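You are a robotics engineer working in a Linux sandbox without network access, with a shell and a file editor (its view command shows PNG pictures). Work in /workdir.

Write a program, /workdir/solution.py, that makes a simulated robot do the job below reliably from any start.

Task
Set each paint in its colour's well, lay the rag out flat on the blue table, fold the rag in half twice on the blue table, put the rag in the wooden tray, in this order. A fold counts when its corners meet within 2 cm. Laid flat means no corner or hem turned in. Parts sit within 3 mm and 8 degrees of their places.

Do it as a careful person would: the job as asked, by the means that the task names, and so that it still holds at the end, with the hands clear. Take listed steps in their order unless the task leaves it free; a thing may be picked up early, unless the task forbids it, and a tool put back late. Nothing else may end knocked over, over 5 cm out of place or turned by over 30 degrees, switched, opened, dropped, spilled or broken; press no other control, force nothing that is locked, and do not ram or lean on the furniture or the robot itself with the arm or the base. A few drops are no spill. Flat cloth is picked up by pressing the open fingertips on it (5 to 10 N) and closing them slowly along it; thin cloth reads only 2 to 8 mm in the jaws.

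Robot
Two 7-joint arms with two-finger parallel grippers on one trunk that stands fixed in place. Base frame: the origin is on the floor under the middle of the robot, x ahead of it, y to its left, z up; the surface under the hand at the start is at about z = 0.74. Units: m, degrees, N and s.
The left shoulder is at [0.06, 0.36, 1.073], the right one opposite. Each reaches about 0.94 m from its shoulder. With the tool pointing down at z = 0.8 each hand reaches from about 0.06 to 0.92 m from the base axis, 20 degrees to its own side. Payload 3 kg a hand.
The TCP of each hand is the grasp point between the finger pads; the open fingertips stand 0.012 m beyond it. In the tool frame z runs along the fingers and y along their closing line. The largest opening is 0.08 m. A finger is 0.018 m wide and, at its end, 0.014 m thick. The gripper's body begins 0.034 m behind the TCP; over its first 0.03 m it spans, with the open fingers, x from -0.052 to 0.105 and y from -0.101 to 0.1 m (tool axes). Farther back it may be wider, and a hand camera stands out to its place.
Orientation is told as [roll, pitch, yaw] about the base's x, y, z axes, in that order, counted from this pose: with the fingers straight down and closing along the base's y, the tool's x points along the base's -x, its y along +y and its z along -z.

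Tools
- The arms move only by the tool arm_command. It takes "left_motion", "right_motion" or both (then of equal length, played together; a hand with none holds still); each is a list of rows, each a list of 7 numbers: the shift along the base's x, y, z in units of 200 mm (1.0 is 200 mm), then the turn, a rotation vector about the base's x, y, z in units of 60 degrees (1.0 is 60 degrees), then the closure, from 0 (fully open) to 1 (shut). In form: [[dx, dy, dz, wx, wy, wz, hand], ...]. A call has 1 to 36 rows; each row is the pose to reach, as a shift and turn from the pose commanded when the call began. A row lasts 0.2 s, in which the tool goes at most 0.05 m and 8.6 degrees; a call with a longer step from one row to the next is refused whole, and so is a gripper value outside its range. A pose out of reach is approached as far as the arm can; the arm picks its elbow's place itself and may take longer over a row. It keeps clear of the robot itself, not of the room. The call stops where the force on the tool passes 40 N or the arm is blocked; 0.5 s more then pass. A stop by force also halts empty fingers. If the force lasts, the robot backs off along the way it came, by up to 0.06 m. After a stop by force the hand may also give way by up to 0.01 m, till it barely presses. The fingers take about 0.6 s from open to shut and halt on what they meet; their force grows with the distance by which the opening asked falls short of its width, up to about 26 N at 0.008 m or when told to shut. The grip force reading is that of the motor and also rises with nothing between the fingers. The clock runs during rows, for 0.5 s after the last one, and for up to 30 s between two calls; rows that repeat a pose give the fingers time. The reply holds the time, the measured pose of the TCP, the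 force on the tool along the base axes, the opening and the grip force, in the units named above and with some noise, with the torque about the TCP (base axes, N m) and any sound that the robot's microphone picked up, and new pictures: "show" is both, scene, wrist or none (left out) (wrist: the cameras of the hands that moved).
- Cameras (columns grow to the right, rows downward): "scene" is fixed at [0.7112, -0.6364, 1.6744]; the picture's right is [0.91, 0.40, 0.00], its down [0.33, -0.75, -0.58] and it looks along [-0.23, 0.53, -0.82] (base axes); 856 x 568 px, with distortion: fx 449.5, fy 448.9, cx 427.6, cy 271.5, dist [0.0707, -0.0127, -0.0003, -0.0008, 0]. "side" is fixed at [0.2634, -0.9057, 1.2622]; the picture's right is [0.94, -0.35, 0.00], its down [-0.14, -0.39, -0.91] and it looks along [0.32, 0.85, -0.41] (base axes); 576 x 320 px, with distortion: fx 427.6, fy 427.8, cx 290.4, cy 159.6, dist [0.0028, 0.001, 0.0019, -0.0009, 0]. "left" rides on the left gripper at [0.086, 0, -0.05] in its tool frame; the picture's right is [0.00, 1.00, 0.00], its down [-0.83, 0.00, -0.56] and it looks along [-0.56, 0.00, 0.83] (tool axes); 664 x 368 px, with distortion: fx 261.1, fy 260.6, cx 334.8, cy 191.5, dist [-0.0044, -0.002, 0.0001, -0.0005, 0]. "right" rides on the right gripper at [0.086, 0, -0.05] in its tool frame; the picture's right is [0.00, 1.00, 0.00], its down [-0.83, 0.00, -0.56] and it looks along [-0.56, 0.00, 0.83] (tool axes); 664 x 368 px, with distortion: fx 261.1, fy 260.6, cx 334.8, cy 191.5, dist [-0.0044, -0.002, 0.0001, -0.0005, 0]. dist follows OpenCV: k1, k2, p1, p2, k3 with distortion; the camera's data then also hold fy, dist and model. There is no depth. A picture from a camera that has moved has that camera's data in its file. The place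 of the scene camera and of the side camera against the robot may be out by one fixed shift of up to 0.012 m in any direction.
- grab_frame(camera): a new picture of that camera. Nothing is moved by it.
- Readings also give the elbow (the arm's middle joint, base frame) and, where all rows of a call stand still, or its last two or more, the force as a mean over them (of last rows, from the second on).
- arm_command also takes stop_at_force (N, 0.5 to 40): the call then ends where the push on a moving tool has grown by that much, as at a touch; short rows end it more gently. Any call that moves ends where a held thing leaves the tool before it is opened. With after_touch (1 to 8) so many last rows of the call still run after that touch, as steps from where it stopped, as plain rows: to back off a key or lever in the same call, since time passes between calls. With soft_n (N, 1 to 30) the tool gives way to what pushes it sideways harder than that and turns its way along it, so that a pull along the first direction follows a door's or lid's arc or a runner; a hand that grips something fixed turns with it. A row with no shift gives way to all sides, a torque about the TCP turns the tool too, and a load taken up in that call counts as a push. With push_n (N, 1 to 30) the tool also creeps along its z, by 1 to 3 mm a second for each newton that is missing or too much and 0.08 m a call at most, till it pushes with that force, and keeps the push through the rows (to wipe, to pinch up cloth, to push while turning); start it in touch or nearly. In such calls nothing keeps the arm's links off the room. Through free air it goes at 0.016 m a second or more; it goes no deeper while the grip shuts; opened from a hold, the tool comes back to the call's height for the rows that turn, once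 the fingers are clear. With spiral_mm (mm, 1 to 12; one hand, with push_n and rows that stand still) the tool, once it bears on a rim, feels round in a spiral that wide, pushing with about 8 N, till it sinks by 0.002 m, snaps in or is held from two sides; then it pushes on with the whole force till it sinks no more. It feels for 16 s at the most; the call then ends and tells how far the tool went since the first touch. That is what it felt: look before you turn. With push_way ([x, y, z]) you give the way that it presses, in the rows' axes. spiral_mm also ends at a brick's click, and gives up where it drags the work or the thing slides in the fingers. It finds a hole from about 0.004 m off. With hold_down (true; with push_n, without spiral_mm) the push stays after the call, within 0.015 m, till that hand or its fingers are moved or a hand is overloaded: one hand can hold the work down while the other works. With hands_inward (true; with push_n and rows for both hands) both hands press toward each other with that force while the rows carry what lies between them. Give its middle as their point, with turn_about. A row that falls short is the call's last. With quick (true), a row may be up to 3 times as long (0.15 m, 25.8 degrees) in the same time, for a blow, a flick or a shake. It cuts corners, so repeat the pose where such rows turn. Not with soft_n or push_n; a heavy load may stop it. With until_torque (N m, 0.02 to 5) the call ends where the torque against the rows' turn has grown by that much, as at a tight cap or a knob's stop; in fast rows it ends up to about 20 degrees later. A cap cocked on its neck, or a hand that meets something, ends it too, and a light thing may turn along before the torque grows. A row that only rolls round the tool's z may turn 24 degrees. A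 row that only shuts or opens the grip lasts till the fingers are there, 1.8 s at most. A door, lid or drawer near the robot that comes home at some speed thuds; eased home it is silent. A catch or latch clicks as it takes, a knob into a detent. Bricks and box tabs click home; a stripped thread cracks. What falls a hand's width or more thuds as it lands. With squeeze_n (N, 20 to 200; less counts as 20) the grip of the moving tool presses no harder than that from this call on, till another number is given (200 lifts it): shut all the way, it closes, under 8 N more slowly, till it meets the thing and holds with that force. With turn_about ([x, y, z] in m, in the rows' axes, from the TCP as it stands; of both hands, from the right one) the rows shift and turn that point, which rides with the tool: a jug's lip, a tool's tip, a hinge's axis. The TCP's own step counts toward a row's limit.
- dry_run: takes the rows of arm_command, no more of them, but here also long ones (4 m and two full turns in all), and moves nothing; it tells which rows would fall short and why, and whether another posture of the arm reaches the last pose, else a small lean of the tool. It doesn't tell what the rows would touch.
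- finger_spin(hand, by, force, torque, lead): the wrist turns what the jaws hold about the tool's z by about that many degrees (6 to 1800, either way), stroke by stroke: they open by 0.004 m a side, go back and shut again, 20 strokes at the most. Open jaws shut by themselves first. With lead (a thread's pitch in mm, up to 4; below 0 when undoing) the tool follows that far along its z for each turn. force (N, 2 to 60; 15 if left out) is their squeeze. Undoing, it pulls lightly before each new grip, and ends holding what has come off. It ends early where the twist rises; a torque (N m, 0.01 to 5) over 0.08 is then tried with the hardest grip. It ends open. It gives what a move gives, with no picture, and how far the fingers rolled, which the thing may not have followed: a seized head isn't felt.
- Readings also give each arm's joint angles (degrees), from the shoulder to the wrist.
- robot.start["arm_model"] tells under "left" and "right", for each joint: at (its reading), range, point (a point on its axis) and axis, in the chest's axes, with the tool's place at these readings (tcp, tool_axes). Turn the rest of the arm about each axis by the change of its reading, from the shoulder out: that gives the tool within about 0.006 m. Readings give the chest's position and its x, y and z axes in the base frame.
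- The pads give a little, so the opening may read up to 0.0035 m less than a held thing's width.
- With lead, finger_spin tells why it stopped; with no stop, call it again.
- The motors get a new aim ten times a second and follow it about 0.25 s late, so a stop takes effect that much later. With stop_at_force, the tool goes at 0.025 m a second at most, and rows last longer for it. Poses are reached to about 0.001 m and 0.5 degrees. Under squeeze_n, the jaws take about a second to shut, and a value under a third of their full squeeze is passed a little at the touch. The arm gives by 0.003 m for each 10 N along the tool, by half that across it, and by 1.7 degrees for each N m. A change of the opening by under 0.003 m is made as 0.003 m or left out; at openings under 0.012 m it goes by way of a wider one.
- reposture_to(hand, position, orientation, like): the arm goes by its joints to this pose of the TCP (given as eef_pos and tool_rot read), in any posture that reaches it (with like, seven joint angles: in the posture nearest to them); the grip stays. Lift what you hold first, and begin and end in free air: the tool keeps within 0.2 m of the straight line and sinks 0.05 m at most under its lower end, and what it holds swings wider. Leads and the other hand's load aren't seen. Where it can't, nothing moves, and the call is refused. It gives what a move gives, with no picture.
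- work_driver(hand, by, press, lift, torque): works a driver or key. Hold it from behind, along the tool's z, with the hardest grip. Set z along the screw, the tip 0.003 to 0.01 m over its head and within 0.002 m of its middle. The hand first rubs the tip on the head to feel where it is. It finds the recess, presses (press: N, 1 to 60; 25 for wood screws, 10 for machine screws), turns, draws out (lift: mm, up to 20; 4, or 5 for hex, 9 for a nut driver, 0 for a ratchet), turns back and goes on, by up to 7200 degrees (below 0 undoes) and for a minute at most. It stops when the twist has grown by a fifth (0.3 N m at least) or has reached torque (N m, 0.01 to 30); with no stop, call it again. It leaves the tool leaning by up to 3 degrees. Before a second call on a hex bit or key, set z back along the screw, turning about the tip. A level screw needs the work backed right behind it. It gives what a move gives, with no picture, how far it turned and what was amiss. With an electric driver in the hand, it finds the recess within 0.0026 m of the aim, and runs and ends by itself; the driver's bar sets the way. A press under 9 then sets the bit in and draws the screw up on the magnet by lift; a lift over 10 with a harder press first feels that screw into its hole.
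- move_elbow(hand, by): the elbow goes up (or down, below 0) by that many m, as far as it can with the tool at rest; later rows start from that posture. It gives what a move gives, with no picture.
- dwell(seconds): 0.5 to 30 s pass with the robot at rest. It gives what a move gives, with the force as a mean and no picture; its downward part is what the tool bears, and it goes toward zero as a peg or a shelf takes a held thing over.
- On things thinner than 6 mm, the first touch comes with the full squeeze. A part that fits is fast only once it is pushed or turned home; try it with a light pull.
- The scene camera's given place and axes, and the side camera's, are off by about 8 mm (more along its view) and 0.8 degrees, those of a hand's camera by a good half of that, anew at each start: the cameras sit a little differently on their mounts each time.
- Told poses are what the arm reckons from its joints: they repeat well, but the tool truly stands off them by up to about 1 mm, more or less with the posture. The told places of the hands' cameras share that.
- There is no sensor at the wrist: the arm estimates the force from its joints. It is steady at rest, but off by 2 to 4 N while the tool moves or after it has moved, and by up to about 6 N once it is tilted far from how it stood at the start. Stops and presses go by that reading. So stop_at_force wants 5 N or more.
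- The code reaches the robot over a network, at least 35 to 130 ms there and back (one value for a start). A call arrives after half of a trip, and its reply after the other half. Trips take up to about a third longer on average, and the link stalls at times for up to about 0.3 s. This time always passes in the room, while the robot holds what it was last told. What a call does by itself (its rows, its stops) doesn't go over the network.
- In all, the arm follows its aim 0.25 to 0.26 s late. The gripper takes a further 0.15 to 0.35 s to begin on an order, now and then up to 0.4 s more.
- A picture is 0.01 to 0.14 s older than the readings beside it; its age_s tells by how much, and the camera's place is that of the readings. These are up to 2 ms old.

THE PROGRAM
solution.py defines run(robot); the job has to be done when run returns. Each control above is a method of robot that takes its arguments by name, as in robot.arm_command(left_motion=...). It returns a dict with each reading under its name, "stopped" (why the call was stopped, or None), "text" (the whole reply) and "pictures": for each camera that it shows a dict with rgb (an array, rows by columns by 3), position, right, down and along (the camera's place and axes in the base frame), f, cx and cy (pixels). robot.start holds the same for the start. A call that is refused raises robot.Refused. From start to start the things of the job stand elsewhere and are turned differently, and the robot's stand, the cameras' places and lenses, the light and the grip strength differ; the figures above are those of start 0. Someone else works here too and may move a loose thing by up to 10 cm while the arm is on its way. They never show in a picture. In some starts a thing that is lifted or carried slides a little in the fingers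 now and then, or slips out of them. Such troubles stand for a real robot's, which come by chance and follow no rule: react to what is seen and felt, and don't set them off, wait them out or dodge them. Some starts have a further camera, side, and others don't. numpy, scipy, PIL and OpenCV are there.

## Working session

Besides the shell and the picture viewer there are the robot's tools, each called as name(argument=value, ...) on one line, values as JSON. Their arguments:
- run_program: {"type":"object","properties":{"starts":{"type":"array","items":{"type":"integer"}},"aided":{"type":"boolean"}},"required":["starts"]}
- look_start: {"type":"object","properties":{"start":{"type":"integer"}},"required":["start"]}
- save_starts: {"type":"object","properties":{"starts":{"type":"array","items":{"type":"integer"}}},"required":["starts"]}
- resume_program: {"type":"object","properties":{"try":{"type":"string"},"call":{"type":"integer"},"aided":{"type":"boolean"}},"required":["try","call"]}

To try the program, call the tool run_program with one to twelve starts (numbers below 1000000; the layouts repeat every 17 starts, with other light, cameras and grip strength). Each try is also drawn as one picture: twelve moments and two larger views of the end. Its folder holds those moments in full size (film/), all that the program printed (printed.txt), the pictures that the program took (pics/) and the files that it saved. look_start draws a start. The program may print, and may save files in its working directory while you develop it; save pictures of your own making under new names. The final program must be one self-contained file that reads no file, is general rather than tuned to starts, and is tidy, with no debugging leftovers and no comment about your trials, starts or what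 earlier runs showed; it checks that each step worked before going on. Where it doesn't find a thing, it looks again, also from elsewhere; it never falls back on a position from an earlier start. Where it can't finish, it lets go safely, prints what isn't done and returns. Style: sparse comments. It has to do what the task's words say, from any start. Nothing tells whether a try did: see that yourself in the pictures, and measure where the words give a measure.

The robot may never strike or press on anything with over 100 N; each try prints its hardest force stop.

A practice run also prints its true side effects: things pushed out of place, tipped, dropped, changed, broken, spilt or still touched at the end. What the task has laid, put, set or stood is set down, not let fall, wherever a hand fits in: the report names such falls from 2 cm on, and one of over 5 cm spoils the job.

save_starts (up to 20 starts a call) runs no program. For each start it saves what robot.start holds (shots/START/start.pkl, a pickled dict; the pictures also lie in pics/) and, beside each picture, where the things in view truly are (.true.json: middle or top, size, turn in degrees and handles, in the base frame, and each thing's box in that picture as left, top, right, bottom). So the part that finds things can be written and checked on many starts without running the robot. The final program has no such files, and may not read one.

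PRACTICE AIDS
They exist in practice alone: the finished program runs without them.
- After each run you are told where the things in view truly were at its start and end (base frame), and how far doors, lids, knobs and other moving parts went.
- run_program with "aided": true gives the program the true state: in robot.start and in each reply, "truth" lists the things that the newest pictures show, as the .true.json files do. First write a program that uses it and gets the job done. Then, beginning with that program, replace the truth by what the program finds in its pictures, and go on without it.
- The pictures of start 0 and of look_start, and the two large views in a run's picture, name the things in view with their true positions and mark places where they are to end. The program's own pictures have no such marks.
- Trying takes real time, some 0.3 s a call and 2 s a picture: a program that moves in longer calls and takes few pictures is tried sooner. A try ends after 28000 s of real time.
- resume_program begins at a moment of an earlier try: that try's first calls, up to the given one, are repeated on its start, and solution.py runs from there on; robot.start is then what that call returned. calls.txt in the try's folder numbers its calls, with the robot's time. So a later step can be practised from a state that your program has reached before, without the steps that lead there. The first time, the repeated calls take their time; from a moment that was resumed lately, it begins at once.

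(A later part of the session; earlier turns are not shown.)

View /workdir/dev/a.png

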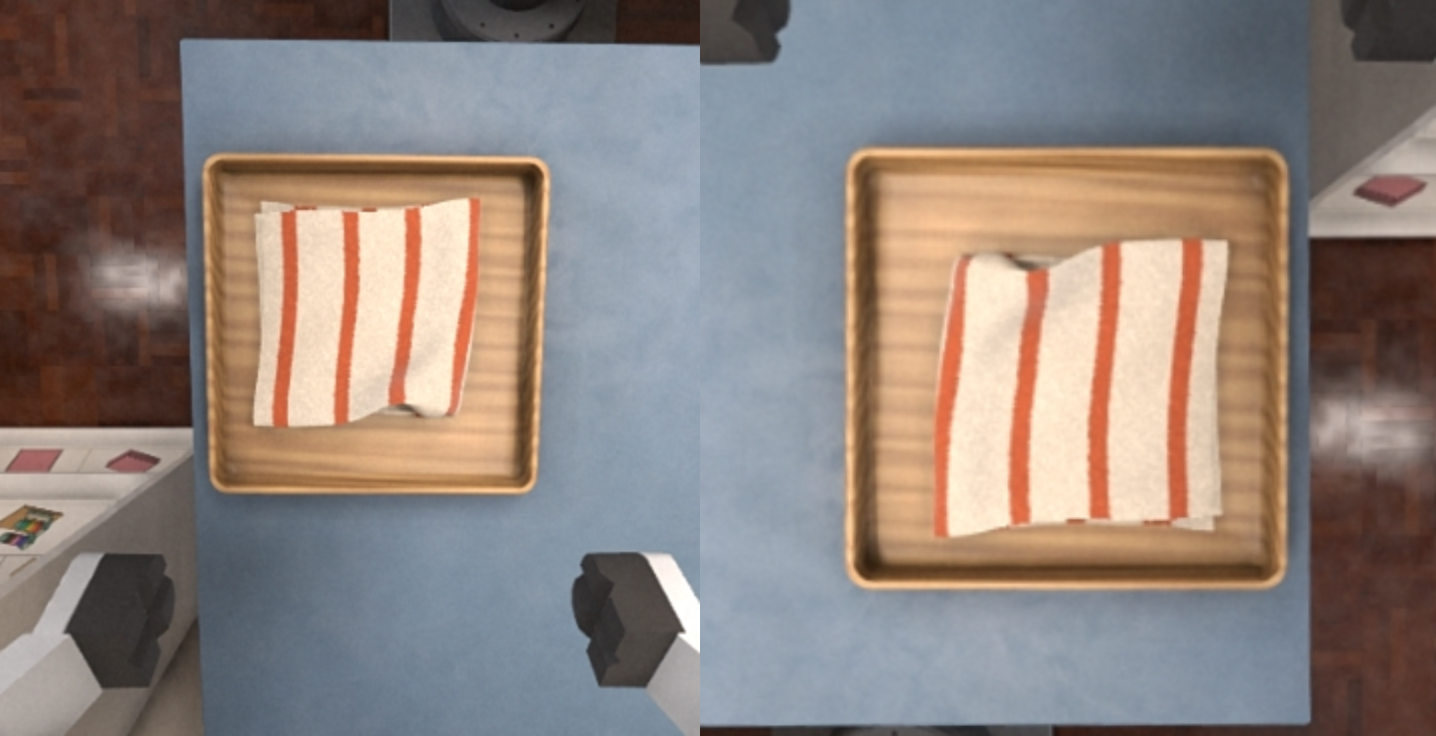

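```bash
cd /workdir; wc -l src/*.py; cat mk.sh; cat src/core.py src/see.py
```

```text
  556 src/cloth.py
  238 src/core.py
   29 src/main.py
  365 src/paints.py
   92 src/patch.py
   60 src/see.py
  132 src/table.py
 1472 total
#!/bin/bash
# mk.sh devfile | mk.sh final
cd /workdir; S="src/core.py src/see.py src/table.py src/patch.py src/paints.py src/cloth.py"
if [ $1 = final ]; then cat $S src/main.py | grep -v '^ *log(' > solution.py; else cat $S src/main.py dev/spy.py dev/hook.py dev/$1.py > solution.py; fi
python -m pyflakes solution.py 2>/dev/null; python -c "import ast;ast.parse(open('/workdir/solution.py').read())"
"""Sets the paints in their wells, lays the rag flat, folds it twice and puts it in the wooden tray."""
import itertools

import cv2
import numpy as np
from scipy.optimize import least_squares
from scipy.spatial.transform import Rotation

cv2.setNumThreads(1)

HANDS = ('left', 'right')
SIDE = {'left': 1, 'right': -1}
OTHER = {'left': 'right', 'right': 'left'}
SHOULDER = {'left': np.array([0.06, 0.36, 1.073]), 'right': np.array([0.06, -0.36, 1.073])}
CAMERA_MOUNT = np.array([0.086, 0.0, -0.05])
CAMERA_PITCH = 34.0
SIGHT = np.array([-0.47, 0.0, 0.88])
TABLE_Z = 0.74
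DOWN = [0, 0, -1]
OPEN = 0.08
FINGERTIP = 0.012
FINGER_HULL = [(x, y, z) for x in (-0.012, 0.012) for y, z in ((-0.002, 0.014), (0.018, 0.014), (0.034, -0.05), (-0.002, -0.05))]
FULL_STRETCH = 0.703
ASIDE = np.array([0.45, 0.42])
ORDINARY_POSTURE = [-5, -15, 0, 145, 0, 50, -60]


class Trouble(Exception):
    """A step can't be done."""


def way(angle):
    return np.array([np.cos(np.radians(angle)), np.sin(np.radians(angle))])


def frame(angle):
    return np.array([way(angle), way(angle + 90)])


def bearing(v):
    return float(np.degrees(np.arctan2(v[1], v[0])))


def unit(v):
    return v / max(np.linalg.norm(v), 1e-9)


def wrap(angle, period=360.0):
    return (angle + period / 2) % period - period / 2


def at(xy, z):
    return np.array([xy[0], xy[1], z])


def facing(yaw, pitch=0.0, roll=0.0):
    """Tool axes. The fingers close across the yaw; the camera is on the side opposite to it."""
    return Rotation.from_euler('xyz', [roll, pitch, yaw], degrees=True).as_matrix() @ np.diag([-1.0, 1.0, -1.0])


def tipped(axes, toward, angle):
    """The axes with the fingers swung toward a bearing."""
    return Rotation.from_rotvec(at(way(toward - 90), 0) * angle, degrees=True).as_matrix() @ axes


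def stretch(hand, point, axes):
    """Distance from the shoulder to the wrist."""
    z = axes[:, 2]
    d = point - 0.207 * z - SHOULDER[hand]
    return np.linalg.norm(d - 0.088 * unit(d - (d @ z) * z))


def within_reach(hand, point, axes):
    """The axes, swung outward no more than the reach demands."""
    out = bearing(point - SHOULDER[hand])
    leaning = axes
    for angle in np.arange(0.5, 45, 0.5):
        if stretch(hand, point, leaning) < FULL_STRETCH:
            break
        leaning = tipped(axes, out, angle)
    return leaning


def free_yaw(hand, point):
    """The yaw at the middle of the wrist's range."""
    return bearing(point[:2] - SHOULDER[hand][:2]) + (45 if hand == 'right' else -45)


def yaw_margin(hand, point, yaw):
    """Degrees left to the wrist's stop."""
    return 164 - abs(wrap(yaw - free_yaw(hand, point)))


def angle_between(a, b):
    return np.degrees(np.arccos(np.clip((np.trace(a @ b.T) - 1) / 2, -1, 1)))


def between(hand, start, goal, count):
    """Poses on the way to a goal, turning the way round that the wrist can go."""
    def numbers(point, axes, opening):
        roll, pitch, yaw = Rotation.from_matrix(axes @ facing(0)).as_euler('xyz', degrees=True)
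        middle = free_yaw(hand, point)
        return np.r_[point, middle + wrap(yaw - middle), pitch, roll, opening]
    a, b = numbers(*start), numbers(*goal)
    steps = [a + (b - a) * (i + 1) / count for i in range(count)]
    return [(s[:3], within_reach(hand, s[:3], facing(*s[3:6])), s[6]) for s in steps]


class Rig:
    """The two arms, moved through way points (position, axes, opening); None keeps a value."""

    def __init__(self, robot):
        self.robot = robot
        self.reply = robot.start
        self.opening = {h: OPEN for h in HANDS}
        self.camera_error = {h: np.zeros(6) for h in HANDS}

    def place(self, hand):
        return np.array(self.reply[hand + '_eef_pos'], float)

    def axes(self, hand):
        roll, pitch, yaw = self.reply[hand + '_tool_rot']
        return facing(yaw, pitch, roll)

    def gap(self, hand):
        return self.reply[hand + '_finger_gap']

    def rows(self, paths, step, count):
        now = {h: (self.place(h), self.axes(h), self.opening[h]) for h in paths}
        rows = {h: [] for h in paths}
        for points in zip(*paths.values()):
            goal = {h: [old if new is None else new for new, old in zip(point, now[h])] for h, point in zip(paths, points)}
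            n = max([count] + [int(np.ceil(np.linalg.norm(goal[h][0] - now[h][0]) / step)) for h in paths])
            for _ in range(8):
                part = {h: between(h, now[h], goal[h], n) for h in paths}
                turn = max(angle_between(a[1], b[1]) for h in paths for a, b in zip([now[h]] + part[h], part[h]))
                if turn < 8.3:
                    break
                n = max(n + 1, int(n * min(turn / 8.3, 2)))
            for h in paths:
                rows[h] += part[h]
                now[h] = part[h][-1]
        return rows

    def motion(self, hand, poses):
        here, axes = self.place(hand), self.axes(hand)
        return [np.r_[(p - here) / 0.2, Rotation.from_matrix(a @ axes.T).as_rotvec(degrees=True) / 60,
                      np.clip(1 - opening / OPEN, 0, 1)].tolist() for p, a, opening in poses]

    def move(self, step=0.045, count=1, rest=0, **options):
        """Returns whether all rows ran."""
        paths = {h: options.pop(h) for h in HANDS if h in options}
        rows = self.rows({h: p if isinstance(p, list) else [p] for h, p in paths.items()}, step, count)
        rows = {h: r + r[-1:] * rest for h, r in rows.items()}
        total = len(next(iter(rows.values())))
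        size = int(np.ceil(total / np.ceil(total / 36)))
        for first in range(0, total, size):
            motion = {h + '_motion': self.motion(h, r[first:first + size]) for h, r in rows.items()}
            self.opening.update({h: r[first:first + size][-1][2] for h, r in rows.items()})
            self.reply = self.robot.arm_command(**motion, **options)
            if self.reply['stopped'] or 'out of reach' in self.reply['text']:
                return False
        return True

    def shift(self, hands, by, opening=None, **options):
        return self.move(**{h: (self.place(h) + by, None, opening) for h in hands}, **options)

    def grip(self, hands, opening, **options):
        return self.move(**{h: (None, None, opening) for h in hands}, **options)

    def raise_elbow(self, hand):
        try:
            self.reply = self.robot.move_elbow(hand=hand, by=0.2)
        except self.robot.Refused:
            pass

    def reposture(self, hand, point, axes, like):
        turn = Rotation.from_matrix(axes @ facing(0)).as_euler('xyz', degrees=True)
        try:
            self.reply = self.robot.reposture_to(hand=hand, position=point.tolist(), orientation=turn.tolist(), like=like)
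        except self.robot.Refused:
            log('REFUSED reposture', hand)
            return False
        return not self.reply['stopped']

    def view(self, hand):
        view = View(self.robot.grab_frame(camera=hand)['pictures'][hand], self.camera_error[hand])
        for side in (1, -1):
            finger = [(x, side * (self.gap(hand) / 2 + y), z) for x, y, z in FINGER_HULL]
            view.hide(self.place(hand) + finger @ self.axes(hand).T)
        return view

    def look(self, hand, spot, height, yaw, forward=0.0, opening=OPEN):
        """A picture of a spot on the table; the camera looks down and some degrees forward."""
        spot = np.asarray(spot)
        for lean in range(45):
            axes = tipped(facing(yaw, CAMERA_PITCH - forward), bearing(spot - SHOULDER[hand][:2]), lean)
            sight = axes @ SIGHT
            point = at(spot, TABLE_Z) + sight * height / sight[2] - axes @ CAMERA_MOUNT
            if stretch(hand, point, axes) < FULL_STRETCH:
                break
        self.travel(hand, point, axes, opening)
        return self.view(hand)

    def travel(self, hand, point, axes, opening=None, over=0.84):
        """To a pose, keeping above a height on the way; an arm that runs into a joint's end is unwound."""
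        here = self.place(hand)
        path = [(point, axes, opening)]
        if here[2] < over - 0.005:
            path.insert(0, (at(here, over), None, None))
        if point[2] < over - 0.005:
            path.insert(-1, (at(point, over), axes, opening))
        if not self.move(**{hand: path}, rest=1) and not self.reply['stopped']:
            self.reposture(hand, at(point, max(point[2], 0.9)), axes, ORDINARY_POSTURE)
            self.move(**{hand: (point, axes, opening)}, rest=1)

    def stand_aside(self, hand):
        """Parks a hand above its own side of the table, in the ordinary posture."""
        point, axes = at(ASIDE * [1, SIDE[hand]], 1.0), facing(-60 * SIDE[hand])
        if np.linalg.norm(self.place(hand) - point) > 0.02:
            self.travel(hand, point, axes)
        if np.abs(np.subtract(self.reply[hand + '_joint angles'], ORDINARY_POSTURE)).max() > 40:
            self.reposture(hand, point, axes, ORDINARY_POSTURE)

    def holds(self, hands):
        return all(self.gap(hand) > self.opening[hand] + 0.001 for hand in hands)

    def clear_away(self):
        """Sets down what the hands hold, opens them and takes them up in the ordinary posture."""
        for hand in HANDS:
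            if self.holds([hand]) and self.place(hand)[2] > 0.79:
                self.move(**{hand: (at(self.place(hand), 0.76), None, None)}, stop_at_force=6)
        for hand in HANDS:
            self.grip([hand], min(max(self.gap(hand) + 0.014, 0.04), OPEN), rest=2)
        # One arm may bar the other's way up until it has gone aside.
        for hand in 2 * HANDS:
            if self.place(hand)[2] > 0.89 or self.move(**{hand: (at(self.place(hand), 0.9), None, None)}, step=0.025):
                self.reposture(hand, at(ASIDE * [1, SIDE[hand]], 1.0), facing(-60 * SIDE[hand]), ORDINARY_POSTURE)


class View:
    """A picture with its camera's geometry; error is the camera's shift and turn on its mount."""

    def __init__(self, picture, error=np.zeros(6)):
        self.picture = picture
        self.rgb = np.asarray(picture['rgb'])
        told = np.array([picture['right'], picture['down'], picture['along']], float).T
        told = Rotation.from_matrix(told).as_matrix()
        self.origin = np.array(picture['position'], float) + told @ error[:3]
        self.axes = told @ Rotation.from_rotvec(error[3:]).as_matrix()
        self.focal = np.array([picture['f'], picture.get('fy', picture['f'])])
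        self.centre = np.array([picture['cx'], picture['cy']])
        self.dist = np.array(picture.get('dist', np.zeros(5)), float)
        self.clear = np.ones(self.rgb.shape[:2], np.uint8)

    def distort(self, q):
        k1, k2, p1, p2, k3 = self.dist[:5]
        x, y = q[..., 0], q[..., 1]
        r = np.minimum(x * x + y * y, 4.0)
        return np.stack([x * k + 2 * p1 * x * y + p2 * (r + 2 * x * x),
                         y * k + p1 * (r + 2 * y * y) + 2 * p2 * x * y], -1)

    def pixel(self, points):
        c = (points - self.origin) @ self.axes
        return self.distort(c[..., :2] / np.maximum(c[..., 2:], 1e-4)) * self.focal + self.centre

    def hide(self, points):
        cv2.fillConvexPoly(self.clear, cv2.convexHull(np.round(self.pixel(points)).astype(np.int32)), 0)

    def ray(self, pixels):
        seen = (np.asarray(pixels, float) - self.centre) / self.focal
        q = seen
        for _ in range(6):
            q = q + seen - self.distort(q)
        return np.concatenate([q, np.ones_like(q[..., :1])], -1) @ self.axes.T

    def ground(self, pixels, z):
        ray = self.ray(pixels)
        return (self.origin + ray * (z - self.origin[2]) / np.minimum(ray[..., 2:], -1e-3))[..., :2]

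    def plan(self, grid, z, image=None):
        """The picture as seen from above on a level grid, and where the grid is in view."""
        pixels = self.pixel(np.concatenate([grid, np.full_like(grid[..., :1], z)], -1))
        inside = np.all((pixels >= 0) & (pixels <= np.array(self.rgb.shape[1::-1]) - 1), -1)
        pixels = np.clip(pixels, -10, 5000).astype(np.float32)
        return cv2.remap(self.rgb if image is None else image, pixels, None, cv2.INTER_LINEAR), inside


def make_grid(centre, half, cell, angle=0.0):
    """Points of a square grid; rows run along the angle and columns to its left."""
    a, b = (np.arange(-h, h + cell / 2, cell) for h in np.broadcast_to(half, 2))
    return centre + a[:, None, None] * way(angle) + b[None, :, None] * way(angle + 90)


def hue_saturation(rgb):
    hsv = cv2.cvtColor(np.asarray(rgb, np.float32) / 255, cv2.COLOR_RGB2HSV)
    return hsv[..., 0], hsv[..., 1], hsv[..., 2]
```

```bash
cd /workdir; cat src/table.py src/patch.py src/main.py
```

```text
RAG_SIZE = 0.32
RAG_Z = 0.742
TRAY_SIZE = 0.24
RIM_Z = 0.77
CELL = 0.001


def disc(size):
    return cv2.getStructuringElement(cv2.MORPH_ELLIPSE, (size, size))


def opened(mask, size):
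    return cv2.morphologyEx(mask.astype(np.uint8), cv2.MORPH_OPEN, disc(size)) > 0


def grown(mask, size):
    return cv2.dilate(mask.astype(np.uint8), disc(size)) > 0


def main_part(mask, marks=None):
    """The connected part of a mask that holds the most marks."""
    labels = cv2.connectedComponents(mask.astype(np.uint8), connectivity=4)[1]
    votes = np.bincount(labels[mask if marks is None else mask & marks], minlength=1)
    return mask & (labels == votes.argmax()) & (votes.max() > 150)


def large_parts(mask, area):
    _, labels, stats, _ = cv2.connectedComponentsWithStats(mask.astype(np.uint8))
    return mask & (stats[:, cv2.CC_STAT_AREA] * CELL ** 2 > area)[labels]


def extreme(points, toward):
    """The tip of a corner; blur has taken a little off it."""
    reach = points @ way(toward)
    return points[reach > reach.max() - 0.0007].mean(0) + 0.001 * way(toward)


class Outline:
    """The border of a region on the table."""

    def __init__(self, points):
        self.points = points
        moments = cv2.moments(points.astype(np.float32) * 1000)
        self.area = moments['m00'] * 1e-6
        self.middle = np.array([moments['m10'], moments['m01']]) / moments['m00'] / 1000

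    def corner(self, toward):
        return extreme(self.points, toward)

    def corners(self, angle=0.0):
        """Near left, near right, far right and far left, looking along a bearing."""
        return np.array([self.corner(angle + turn) for turn in (135, -135, -45, 45)])

    def heading(self, near):
        """The bearing of the sides, the one nearest to a given one."""
        return near + wrap(cv2.minAreaRect(self.points.astype(np.float32))[2] - near, 90)

    def size(self, angle):
        return np.ptp(self.points @ frame(angle).T, axis=0)

    def tip(self, toward):
        """The width and place of the last millimetres of a corner."""
        reach = self.points @ way(toward)
        last, more = (self.points[reach > reach.max() - depth] @ way(toward + 90) for depth in (0.004, 0.01))
        return np.ptp(last), np.array([reach.max() - 0.002, (more.min() + more.max()) / 2]) @ frame(toward)

    def dent(self, span=12):
        """The depth and place of the border's sharpest dent, and the border's bearing there."""
        before, after = np.roll(self.points, span, 0), np.roll(self.points, -span, 0)
        normals = (after - before) @ frame(90) / np.linalg.norm(after - before, axis=1, keepdims=True).clip(CELL)
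        depths = ((self.points - before) * normals).sum(1) * np.sign(((self.middle - before) * normals).sum(1))
        i = depths.argmax()
        return depths[i], self.points[i], bearing(after[i] - before[i])


class Plan:
    """A picture as seen from above, with its colours taken against the blue of the table."""

    def __init__(self, view, z):
        hue, saturation, _ = hue_saturation(view.rgb)
        bluish = view.rgb[(np.abs(hue - 212) < 22) & (saturation > 0.08) & (view.clear > 0)]
        self.grid = make_grid(view.ground(view.centre, z), (0.4, 0.55), CELL)
        rgb, inside = view.plan(self.grid, z, view.rgb.astype(np.float32))
        self.seen = inside & (view.plan(self.grid, z, view.clear * 255)[0] > 250)
        red, green, self.blue = np.moveaxis(rgb / (np.median(bluish, 0) if len(bluish) else 255), -1, 0)
        coolness, greenness = self.blue / (red + 1e-3), green / (red + 1e-3)
        warm = (coolness < 0.8) | (rgb[..., 0] > 248)
        self.table = large_parts(opened(self.seen & ~warm & (coolness > 0.88) & (self.blue > 0.3), 5), 0.008)
        top = np.zeros(self.seen.shape, np.uint8)
        if self.table.any():
            cv2.fillConvexPoly(top, cv2.convexHull(cv2.findNonZero(self.table.astype(np.uint8))), 1)
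        things = self.seen & warm & (top > 0) & (red > 0.5)
        self.wood = opened(things & (coolness < 0.52) & (greenness > 0.56), 9)
        self.stripes = things & (greenness > 1.45 * coolness) & (greenness < 0.5) & (red > 0.8)
        self.pale = things & (red > 0.75)

    def outline(self, mask):
        """None unless the region is wholly in view."""
        if not mask.any() or (grown(mask, 7) & ~self.seen).any():
            return None
        border = max(cv2.findContours(mask.astype(np.uint8), cv2.RETR_EXTERNAL, cv2.CHAIN_APPROX_NONE)[0], key=len)
        return Outline(self.grid[border[:, 0, 1], border[:, 0, 0]])

    def rag(self, others=()):
        """Where the striped cloth lies, apart from wood and from the outlines of other things."""
        cloth = (self.pale & ~grown(self.wood, 3)).astype(np.uint8)
        for points in others:
            cv2.fillConvexPoly(cloth, np.round((points - self.grid[0, 0]) / CELL).astype(np.int32)[:, ::-1].copy(), 0)
        return (cloth > 0) & grown(main_part(large_parts(opened(cloth, 9), 0.004), self.stripes), 7)

    def tray(self):
        """The tray's middle and the bearing of a side."""
        points = self.grid[main_part(grown(self.wood, 15)) & self.wood]
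        if len(points) < 4000:
            return None
        middle, size, angle = cv2.minAreaRect(points.astype(np.float32))
        return (np.array(middle), angle) if np.abs(np.array(size) - TRAY_SIZE).max() < 0.016 else None

    def table_limit(self, axis):
        """The least x or y of the table top, if that edge is in view."""
        table, seen, blue = (np.moveaxis(a, axis, 0) for a in (self.table, self.seen, self.blue))
        lines = np.flatnonzero(table.any(0))
        first = table[:, lines].argmax(0)
        good = (first > 12) & (first < len(table) - 12) & seen[first - 12, lines]
        if good.sum() < 100:
            return None
        row = int(np.percentile(first[good], 30))
        lines = lines[good & (np.abs(first - row) < 6)]
        rise = np.maximum(np.diff(np.median(blue[row - 8:row + 9, lines], 1)), 0) ** 2
        return self.grid[0, 0, axis] + CELL * (row - 7.5 + (rise @ np.arange(16) / rise.sum() if rise.any() else 7.5))


COLOURS = {'red': (357, 11, 0.46), 'yellow': (53, 16, 0.52), 'green': (130, 38, 0.25),
           'blue': (231, 14, 0.45), 'purple': (274, 25, 0.33)}
PAN_TOP = 0.7585
PATCH = {'pan': (PAN_TOP, 0.0405, 0.0245), 'swatch': (0.7445, 0.0275, 0.0145)}


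def rectangle(points):
    """Middle, bearing, length and width of a region given by evenly spread points."""
    spread, axes = np.linalg.eigh(np.cov(points.T))
    width, length = np.sqrt(12 * np.maximum(spread, 1e-12))
    return points.mean(0), bearing(axes[:, 1]), length, width


class Patch:
    """A coloured region as one view shows it on a level plane."""

    def __init__(self, view, share, pixel, z, cell=0.0003):
        grid = make_grid(view.ground(pixel, z), 0.036, cell)
        plan, inside = view.plan(grid, z, share)
        # A paint's thin white border parts it from a swatch behind it only at a high threshold.
        core = main_part(opened((plan > 0.75) & inside, 7))
        region = (plan > 0.5) & inside & (cv2.dilate(core.astype(np.uint8), np.ones((11, 11), np.uint8)) > 0)
        self.fullness = 0
        if region.sum() > 200:
            self.middle, self.angle, self.length, self.width = rectangle(grid[region])
            self.fullness = region.sum() * cell ** 2 / (self.length * self.width)
            border = grid[region & grown(~region, 3)][::4]
            self.eye, self.rays = view.origin, np.c_[border, np.full(len(border), z)] - view.origin


def find_patches(view, slack=0.0):
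    """The paints and the palette's swatches that are wholly in view: {(kind, colour): patch}."""
    rgb = view.rgb.astype(np.float32)
    chroma = rgb - rgb.mean(-1, keepdims=True)
    hue, saturation, value = hue_saturation(cv2.GaussianBlur(rgb, (0, 0), 0.8))
    found, misfit = {}, {}
    for colour, (middle, reach, least) in COLOURS.items():
        mask = (np.abs(wrap(hue - middle)) < reach) & (saturation > least) & (value > 0.12)
        count, labels, stats, centres = cv2.connectedComponentsWithStats(mask.astype(np.uint8))
        for i in range(1, count):
            x, y, w, h, area = stats[i]
            if (area < 25 or min(x, y, rgb.shape[1] - x - w, rgb.shape[0] - y - h) < 2 or area < 0.35 * w * h
                    or not view.clear[labels == i].all()):
                continue
            tint = np.median(chroma[labels == i], 0)
            share = chroma @ (tint / (tint @ tint))
            share /= np.maximum(cv2.dilate(cv2.medianBlur(share, 3), np.ones((7, 7), np.uint8)), 0.4)
            share *= cv2.dilate((labels == i).astype(np.uint8), np.ones((5, 5), np.uint8))
            for kind, (z, length, width) in PATCH.items():
                patch = Patch(view, share, centres[i], z)
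                if patch.fullness > 0.95:
                    off = max(abs(patch.length - length) - slack * length, abs(patch.width - width) - slack * width)
                    if off < misfit.get((kind, colour), 0.002):
                        found[kind, colour], misfit[kind, colour] = patch, off
    return found


def fit_pan(patches):
    """Middle and axes of a paint's top face, from several views of it, and how far they disagree; x runs along it."""
    def misses(pose):
        axes, out = Rotation.from_euler('xyz', pose[3:6]).as_matrix(), []
        for patch, blur in zip(patches, pose[6:]):
            eye, rays = (patch.eye - pose[:3]) @ axes, patch.rays @ axes
            border = eye[:2] - rays[:, :2] * eye[2] / rays[:, 2:]
            out += [(np.abs(border) - np.array(PATCH['pan'][1:]) / 2).max(1) - blur, [blur * 3]]
        return np.concatenate(out) / 0.0004
    guess = np.r_[patches[0].middle, PAN_TOP, 0, 0, np.radians(patches[0].angle), np.zeros(len(patches))]
    fit = least_squares(misses, guess, x_scale=np.repeat([0.001, 0.03, 0.001], [3, 3, len(patches)]), loss='soft_l1', max_nfev=40)
    return fit.x[:3], Rotation.from_euler('xyz', fit.x[3:6]).as_matrix(), 0.0004 * np.percentile(np.abs(fit.fun), 85)


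def calibrate(views):
    """The error of a hand camera's mount that makes its views agree on the patches, and what is left."""
    found, sights = [find_patches(view, 0.15) for view in views], []
    for key in itertools.product(PATCH, COLOURS):
        spots, z = {i: f[key].middle for i, f in enumerate(found) if key in f}, PATCH[key[0]][0]
        near = {i: views[i].pixel(at(s, z)) for i, s in spots.items()
                if 2 * sum(np.linalg.norm(s - other) < 0.03 for other in spots.values()) > len(spots)}
        if len(near) > 1:
            sights.append((z, near))

    def misses(error):
        righted, out = [View(view.picture, error) for view in views], []
        for z, pixels in sights:
            places = np.array([righted[i].ground(pixel, z) for i, pixel in pixels.items()])
            out += list((places - places.mean(0)).ravel() / 0.0003)
        return np.r_[out, error / np.repeat([0.008, 0.012], 3)]
    fit = least_squares(misses, np.zeros(6), x_scale=0.005, loss='soft_l1')
    fit = least_squares(misses, fit.x, x_scale=0.005, loss='cauchy', f_scale=2)
    return fit.x, 0.0003 * np.percentile(np.abs(fit.fun), 90) if len(fit.fun) > 50 else np.inf


STEPS = ('set the paints in their wells', 'lay the rag flat', 'fold the rag twice', 'put the rag in the wooden tray')


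def attempt(rig, work):
    try:
        work()
    except (Trouble, rig.robot.Refused) as trouble:
        print('Stopped:', trouble)
        log('TROUBLE', trouble)
        rig.clear_away()
        return False
    return True


def run(robot):
    rig, done = Rig(robot), []
    painter, folder = Painter(rig), Folder(rig)
    rig.stand_aside('right')
    if attempt(rig, painter.set_all):
        done.append(STEPS[0])
        attempt(rig, lambda: folder.fold_and_stow(painter.palette, done))
    if folder.tray and folder.tray.home and not attempt(rig, lambda: folder.tray.slide(*folder.tray.home)):
        print("Not done: the wooden tray isn't back in its place")
    for hand in HANDS:
        rig.stand_aside(hand)
    missing = [step for step in STEPS if step not in done]
    print('Not done: ' + ', '.join(missing) if missing else 'Done')
```

```bash
cd /workdir; cat src/paints.py
```

```text
WELL_OFFSET = 0.0386
PAN_SIZE = np.array([0.044, 0.028])
TRAY_FLOOR = 0.004
PAN_CARRY_Z = 0.787
LOWEST_TIP = 0.7512
HAND_CORNERS = np.array([(x, y, -0.034) for x in (-0.052, 0.105) for y in (-0.101, 0.101)])
FINGER_END = make_grid(np.array([0, 0.007]), (0.009, 0.007), 0.002).reshape(-1, 2)
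SEARCH_SPOTS = np.array([[0.57, 0.45], [0.70, 0.60], [0.45, 0.35], [0.70, 0.20], [0.45, 0.70], [0.57, 0.0]])


def easy_yaw(hand, spot, angle):
    """Of the two yaws along a line, the one that leaves the wrist more room."""
    return free_yaw(hand, spot) + wrap(angle - free_yaw(hand, spot), 180)


def level(spot, angle, z=PAN_TOP):
    """The pose of a paint that stands level."""
    return at(spot, z), Rotation.from_euler('z', angle, degrees=True).as_matrix()


def bare_spot(view, near):
    """The nearest spot of the table with room round it."""
    plan = Plan(view, TABLE_Z)
    room = cv2.distanceTransform(plan.table.astype(np.uint8), cv2.DIST_L2, 3) * CELL
    distance, reach = (np.linalg.norm(plan.grid - spot, axis=-1) for spot in (near, SHOULDER['left'][:2]))
    cost = distance + 20 * (np.maximum(0.048 - room, 0) + np.maximum(np.abs(reach - 0.53) - 0.2, 0))
    return plan.grid.reshape(-1, 2)[cost.argmin()]


def swatch_spots(patches):
    return {c: patches['swatch', c].middle for c in COLOURS if ('swatch', c) in patches}


def whole_row(patches):
    """Whether all swatches are in view, evenly spaced along a line."""
    spots = np.array(list(swatch_spots(patches).values()))
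    if len(spots) < len(COLOURS):
        return False
    along, across = frame(rectangle(spots)[1]) @ spots.T
    return max(np.ptp(np.diff(np.sort(along))), np.ptp(across)) < 0.003


class Palette:
    """The row of swatches; the wells lie to the left of its bearing."""

    def __init__(self, view, patches):
        spots = np.array(list(swatch_spots(patches).values()))
        self.middle, self.angle = rectangle(spots)[:2]
        white = [view.plan(make_grid(self.middle + side * 0.04 * way(self.angle + 90), (0.1, 0.024), 0.002, self.angle),
                           TABLE_Z)[0].min(-1).mean() for side in (1, -1)]
        self.angle += 180 * (white[1] > white[0])
        self.along = dict(zip(COLOURS, (spots - self.middle) @ way(self.angle)))

    def swatch(self, colour):
        return self.middle + self.along[colour] * way(self.angle)

    def well(self, colour):
        return self.swatch(colour) + WELL_OFFSET * way(self.angle + 90)

    def border(self):
        return self.middle + [(0.116, 0.073), (0.116, -0.019), (-0.116, -0.019), (-0.116, 0.073)] @ frame(self.angle)

    def seats(self, colour, pose):
        """Whether a paint in this pose sits down in its well."""
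        top, axes = pose
        return (np.linalg.norm(top[:2] - self.well(colour)) < 0.0025 and top[2] < PAN_TOP + 0.002
                and abs(wrap(bearing(axes[:, 1]) - self.angle, 180)) < 5)

    def confirmed(self, patches):
        return any(np.linalg.norm(spot - self.swatch(c)) < 0.003 for c, spot in swatch_spots(patches).items())

    def update(self, patches, lone=False):
        """Keeps a known place unless most swatches are in view or it has clearly moved; False if too few agree."""
        spots = swatch_spots(patches)
        if len(spots) < 4 and self.confirmed(patches):
            return True
        seen = list({c for a, b in itertools.combinations(spots, 2) for c in (a, b)
                     if abs(np.linalg.norm(spots[a] - spots[b]) - abs(self.along[a] - self.along[b])) < 0.002})
        if seen:
            along = np.array([self.along[c] for c in seen])
            self.angle = bearing((along - along.mean()) @ [spots[c] for c in seen])
        elif lone and len(spots) == 1:
            seen = list(spots)
            self.angle += wrap(patches['swatch', seen[0]].angle - self.angle, 180)
        else:
            return False
        self.middle = np.mean([spots[c] - self.along[c] * way(self.angle) for c in seen], 0)
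        return True


class Grip:
    """A hold on a paint, by its ends or by its sides; shift moves it off the middle of those faces."""

    def __init__(self, pose, turn, shift, margin, pitch):
        self.turn, self.shift, self.pitch = turn, shift, pitch
        self.by_ends = turn % 180 != 0
        self.width = PAN_SIZE[0 if self.by_ends else 1]
        self.opening = self.width + margin
        self.height = 0.0057 + 0.00015 * abs(pitch)
        self.kind = self.by_ends, shift * way(turn).sum().round(), margin
        # A fingertip below the grey tray's rim might clamp the tray to the paint.
        self.height += np.clip(LOWEST_TIP - self.fingertips(pose)[:, 2].min(), 0, 0.0033)

    def hand(self, pose):
        """The hand's pose for a pose of the paint."""
        top, axes = pose
        return top + axes @ at(self.shift * way(self.turn), self.height), axes @ facing(self.turn, self.pitch)

    def possible(self, pose):
        point, axes = self.hand(pose)
        return (stretch('left', point - [0, 0, 0.004], axes) < FULL_STRETCH
                and (point + HAND_CORNERS @ axes.T)[:, 2].min() > PAN_TOP + 0.006)

    def wrist_room(self, pose):
        point, axes = self.hand(pose)
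        return yaw_margin('left', point, bearing(-axes[:, 0]))

    def fingertips(self, pose):
        point, axes = self.hand(pose)
        ends = np.vstack([(FINGER_END + [0, self.opening / 2]) * side for side in (1, -1)])
        return point + ends @ axes[:, :2].T + FINGERTIP * axes[:, 2]

    def intrusion(self, pose, others):
        """How far the open fingers come too low, or too near to other paints."""
        tips = self.fingertips(pose)
        room = min([(np.abs((tips[:, :2] - p.middle) @ frame(p.angle).T) - PAN_SIZE / 2).max(1).min() for p in others], default=1)
        return max(0.003 - room, 0) + max(LOWEST_TIP - tips[:, 2].min(), 0)


class Painter:
    """Sets the paints in their wells with the left hand."""

    def __init__(self, rig):
        self.rig = rig
        self.palette = None
        self.pans = {}
        self.failed = {c: [] for c in COLOURS}

    def note(self, view):
        patches = find_patches(view, 0.05)
        self.pans.update({c: patches['pan', c] for c in COLOURS if ('pan', c) in patches})
        if self.palette:
            self.palette.update(patches)
        return patches

    def calibrate(self):
        rig = self.rig
        for spot in SEARCH_SPOTS:
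            view = rig.look('left', spot, 0.45, 0, 8)
            patches = find_patches(view, 0.15)
            if len(patches) < 2:
                continue
            middle = np.mean([p.middle for p in patches.values()], 0)
            views = [view, rig.look('left', middle, 0.28, 60)]
            patches.update(find_patches(views[-1], 0.15))
            groups = [[p.middle for k, p in patches.items() if k[0] == kind] for kind in PATCH]
            if not all(groups):
                continue
            pans, swatches = (np.mean(g, 0) for g in groups)
            views += [rig.look('left', *where) for where in (
                (swatches, 0.17, 0), (pans, 0.13, 0, 34), ((pans + swatches) / 2, 0.26, -90))]
            error, left = calibrate(views)
            log('calib', error, left)
            if left > 0.0008:
                continue
            rig.camera_error['left'] = error
            for view in (View(v.picture, error) for v in views[1:]):
                patches = self.note(view)
                if whole_row(patches):
                    self.palette = Palette(view, patches)
            if self.palette:
                return
        raise Trouble("the paints and the palette weren't found")

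    def search(self, key, spot):
        """Looks for a patch, first round where it was last seen."""
        views = [(spot, 0.28, 0, 10), (self.palette.middle, 0.28, -90), (spot, 0.3, -70)]
        for where in views + [(s, 0.4, 0) for s in SEARCH_SPOTS]:
            view = self.rig.look('left', *where)
            if key in self.note(view) or (key[0] == 'pan' and self.sight(view, key[1], spot)):
                return
        raise Trouble(f"the {key[1]} {key[0]} wasn't found")

    def sight(self, view, colour, spot):
        """A paint near a spot; it may lean or lie on something."""
        patch = find_patches(view, 0.3).get(('pan', colour))
        if patch and np.linalg.norm(patch.middle - spot) < 0.14:
            self.pans[colour] = patch
            return patch
        return None

    def find_well(self, colour):
        for _ in range(4):
            spot = self.palette.middle
            patches = self.note(self.rig.look('left', spot, 0.18, easy_yaw('left', spot, self.palette.angle + 90)))
            if len(swatch_spots(patches)) < 3:
                self.search(('swatch', colour), spot)
            elif np.linalg.norm(self.palette.middle - spot) < 0.02:
                return

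    def plan(self, colour, pose):
        """The plainest grip that keeps clear of the other paints, and the paint's bearing when it is set down."""
        others, options = [p for c, p in self.pans.items() if c != colour], []
        angle = bearing(pose[1][:, 0])
        wells = [(self.palette.well(colour), self.palette.angle + turn) for turn in (90, -90)]
        for turn, shift, margin in itertools.product((90, -90, 0, 180), (0, 0.009, -0.009), (0.018, 0.007)):
            for spot, end in wells if turn % 180 else [(pose[0], angle)]:
                poses = pose, level(spot, end)
                grips = (Grip(pose, turn, shift, margin, pitch) for pitch in sorted(range(-14, 30, 2), key=abs))
                grip = next((g for g in grips if all(map(g.possible, poses))), None)
                if grip:
                    room = min(map(grip.wrist_room, poses))
                    cost = (20 * abs(grip.pitch) + 0.2 * abs(wrap(end - angle)) - min(room, 90) + 2000 * (room < 8)
                            + 200 * bool(shift) + 300 * (margin < 0.01) + 700 * (not grip.by_ends)
                            + sum(600 * (g.by_ends == grip.by_ends) + 400 * (g.kind == grip.kind) for g in self.failed[colour])
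                            + 7e5 * grip.intrusion(pose, others))
                    options.append((cost, grip, end))
        if not options:
            raise Trouble(f'the {colour} paint or its well is out of reach')
        return min(options, key=lambda option: option[0])[1:]

    def hover(self, colour, turn):
        """The hand's pose above a paint, were it level."""
        pose = level(self.pans[colour].middle, self.pans[colour].angle)
        point, axes = self.plan(colour, pose)[0].hand(pose)
        return at(point, 0.79 + 0.015 * bool(turn)), facing(bearing(-axes[:, 0]) + turn) if turn else axes

    def locate(self, colour):
        """The paint's pose, from a view from above and one from where the grip begins."""
        rig = self.rig
        for turn in (0, 0, 70, -70, 140, -140):
            aim = self.pans[colour].middle
            view = rig.look('left', aim, 0.17, bearing(-self.hover(colour, turn)[1][:, 0]), opening=0.062)
            self.note(view)
            first = self.sight(view, colour, aim)
            if not first:
                self.search(('pan', colour), aim)
            elif np.linalg.norm(first.middle - aim) < 0.03:
                rig.travel('left', *self.hover(colour, turn), over=0.79)
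                second = find_patches(rig.view('left'), 0.3).get(('pan', colour))
                if second:
                    top, axes, misfit = fit_pan([first, second])
                    log('pan', colour, top, np.degrees(np.arcsin(axes[2, :2])), bearing(axes[:, 0]), misfit)
                    if misfit < 0.0007 and np.linalg.norm(top[:2] - first.middle) < 0.008 and top[2] > PAN_TOP - 0.007:
                        upright = axes[2, 2] > np.cos(np.radians(4.5))
                        return view, (level(top, bearing(axes[:, 0]), top[2]) if upright else (top, axes))
        raise Trouble(f"the {colour} paint wasn't seen clearly")

    def take(self, grip, pose):
        """Where something stops the fingers a little short, the grip is that much shallower."""
        rig, (point, axes), up = self.rig, grip.hand(pose), pose[1][:, 2]
        rig.travel('left', point + 0.026 * up, axes, grip.opening, over=0.79)
        rig.move(left=(point, axes, None), stop_at_force=8)
        short = (rig.place('left') - point) @ up
        if short < 0.004:
            grip.height += short
            rig.grip(['left'], grip.width + 0.003)
            rig.grip(['left'], grip.width - 0.014, rest=2, squeeze_n=26)
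            if self.holds(grip):
                return True
        self.let_go(grip)
        return False

    def holds(self, grip):
        return abs(self.rig.gap('left') - grip.width) < 0.004

    def let_go(self, grip):
        rig = self.rig
        rig.grip(['left'], min(grip.opening, grip.width + 0.012), rest=1)
        rig.move(left=(rig.place('left') - 0.036 * rig.axes('left')[:, 2], None, None))

    def carry(self, colour, grip, pose):
        """Takes the paint over a place, low, so that it has no way to fall; False if it has slipped out."""
        rig, start, (point, axes) = self.rig, self.rig.place('left'), grip.hand(pose)
        if start[2] < PAN_CARRY_Z - 0.002:
            rig.move(left=(at(start, max(PAN_CARRY_Z, start[2] + 0.018)), None, None), step=0.015)
        if self.holds(grip):
            rig.move(left=(at(point, PAN_CARRY_Z), axes, None), step=0.02, rest=1)
        if not self.holds(grip):
            self.pans[colour].middle = (0.8 * rig.place('left') + 0.2 * start)[:2]
            return False
        self.pans[colour].middle, self.pans[colour].angle = pose[0][:2], bearing(pose[1][:, 0])
        return True

    def set_down(self, colour, grip, pose):
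        if self.carry(colour, grip, pose):
            self.rig.move(left=(*grip.hand(pose), None), stop_at_force=6)

    def put(self, colour, grip, source, angle):
        """Presses the paint home in its well; it goes back if the palette is no longer there."""
        rig, palette = self.rig, self.palette
        for tries_left in (3, 2, 1, 0):
            angle += wrap(palette.angle + 90 - angle, 180)
            pose = level(palette.well(colour), angle)
            if not self.carry(colour, grip, pose):
                return False
            patches = find_patches(rig.view('left'))
            log('over', np.round([np.linalg.norm(s - palette.swatch(c)) for c, s in swatch_spots(patches).items()], 4))
            if palette.confirmed(patches):
                break
            if not (tries_left and palette.update(patches, lone=True)):
                self.set_down(colour, grip, source)
                return False
        point, axes = grip.hand(pose)
        rig.move(left=(point - [0, 0, 0.001], axes, None), stop_at_force=6)
        log('touch', rig.place('left') - point)
        for feel in ({}, {'spiral_mm': 2}):
            if rig.place('left')[2] > point[2] + 0.0025 and self.holds(grip):
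                rig.grip(['left'], None, rest=4, push_n=9, push_way=DOWN, **feel)
                log('seat', rig.place('left') - point)
        return self.holds(grip)

    def set_paint(self, colour):
        """A paint whose ends are barred is first moved by its sides to where they are free."""
        for _ in range(7):
            self.find_well(colour)
            if colour not in self.pans:
                self.search(('pan', colour), self.palette.middle)
            view, pose = self.locate(colour)
            if self.palette.seats(colour, pose):
                return
            grip, angle = self.plan(colour, pose)
            log('grip', colour, grip.turn, grip.shift, round(grip.opening, 3), grip.pitch, angle)
            if not self.take(grip, pose):
                self.failed[colour].append(grip)
                continue
            self.failed[colour].clear()
            done = grip.by_ends and self.put(colour, grip, pose, angle)
            if not grip.by_ends:
                self.set_down(colour, grip, level(bare_spot(view, pose[0][:2]), angle, PAN_TOP - TRAY_FLOOR))
            self.let_go(grip)
            if done:
                return

    def unset(self):
        """The colours that don't sit down in their wells, as views from several sides tell."""
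        palette, sights, seated = self.palette, {c: [] for c in COLOURS}, {}
        self.find_well('red')
        middle = palette.middle + 0.025 * way(palette.angle + 90)
        for side, forward, turn in ((0.075, 0, 90), (-0.075, 0, 90), (0, 30, 90), (0, 25, 0), (0, -15, 90)):
            yaw = easy_yaw('left', middle, palette.angle + turn)
            view = self.rig.look('left', middle + side * way(yaw + 90), 0.19, yaw, forward)
            for (kind, c), patch in self.note(view).items():
                if kind == 'pan' and c not in seated:
                    sights[c].append(patch)
                    if np.linalg.norm(patch.eye - sights[c][0].eye) > 0.09:
                        top, axes, misfit = fit_pan(sights[c])
                        log('check', c, np.round((top - at(palette.well(c), PAN_TOP)) * 1000, 1), np.round(np.degrees(np.arcsin(axes[2, :2])), 1), round(misfit, 4))
                        seated[c] = palette.seats(c, (top, axes))
            if len(seated) == len(COLOURS):
                break
        return [c for c in COLOURS if not seated.get(c)]

    def set_all(self):
        self.calibrate()
        todo = list(COLOURS)
        for _ in range(4):
            for colour in todo:
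                self.set_paint(colour)
            todo = self.unset()
            if not todo:
                return
        raise Trouble('not in their wells: ' + ', '.join(todo))
```

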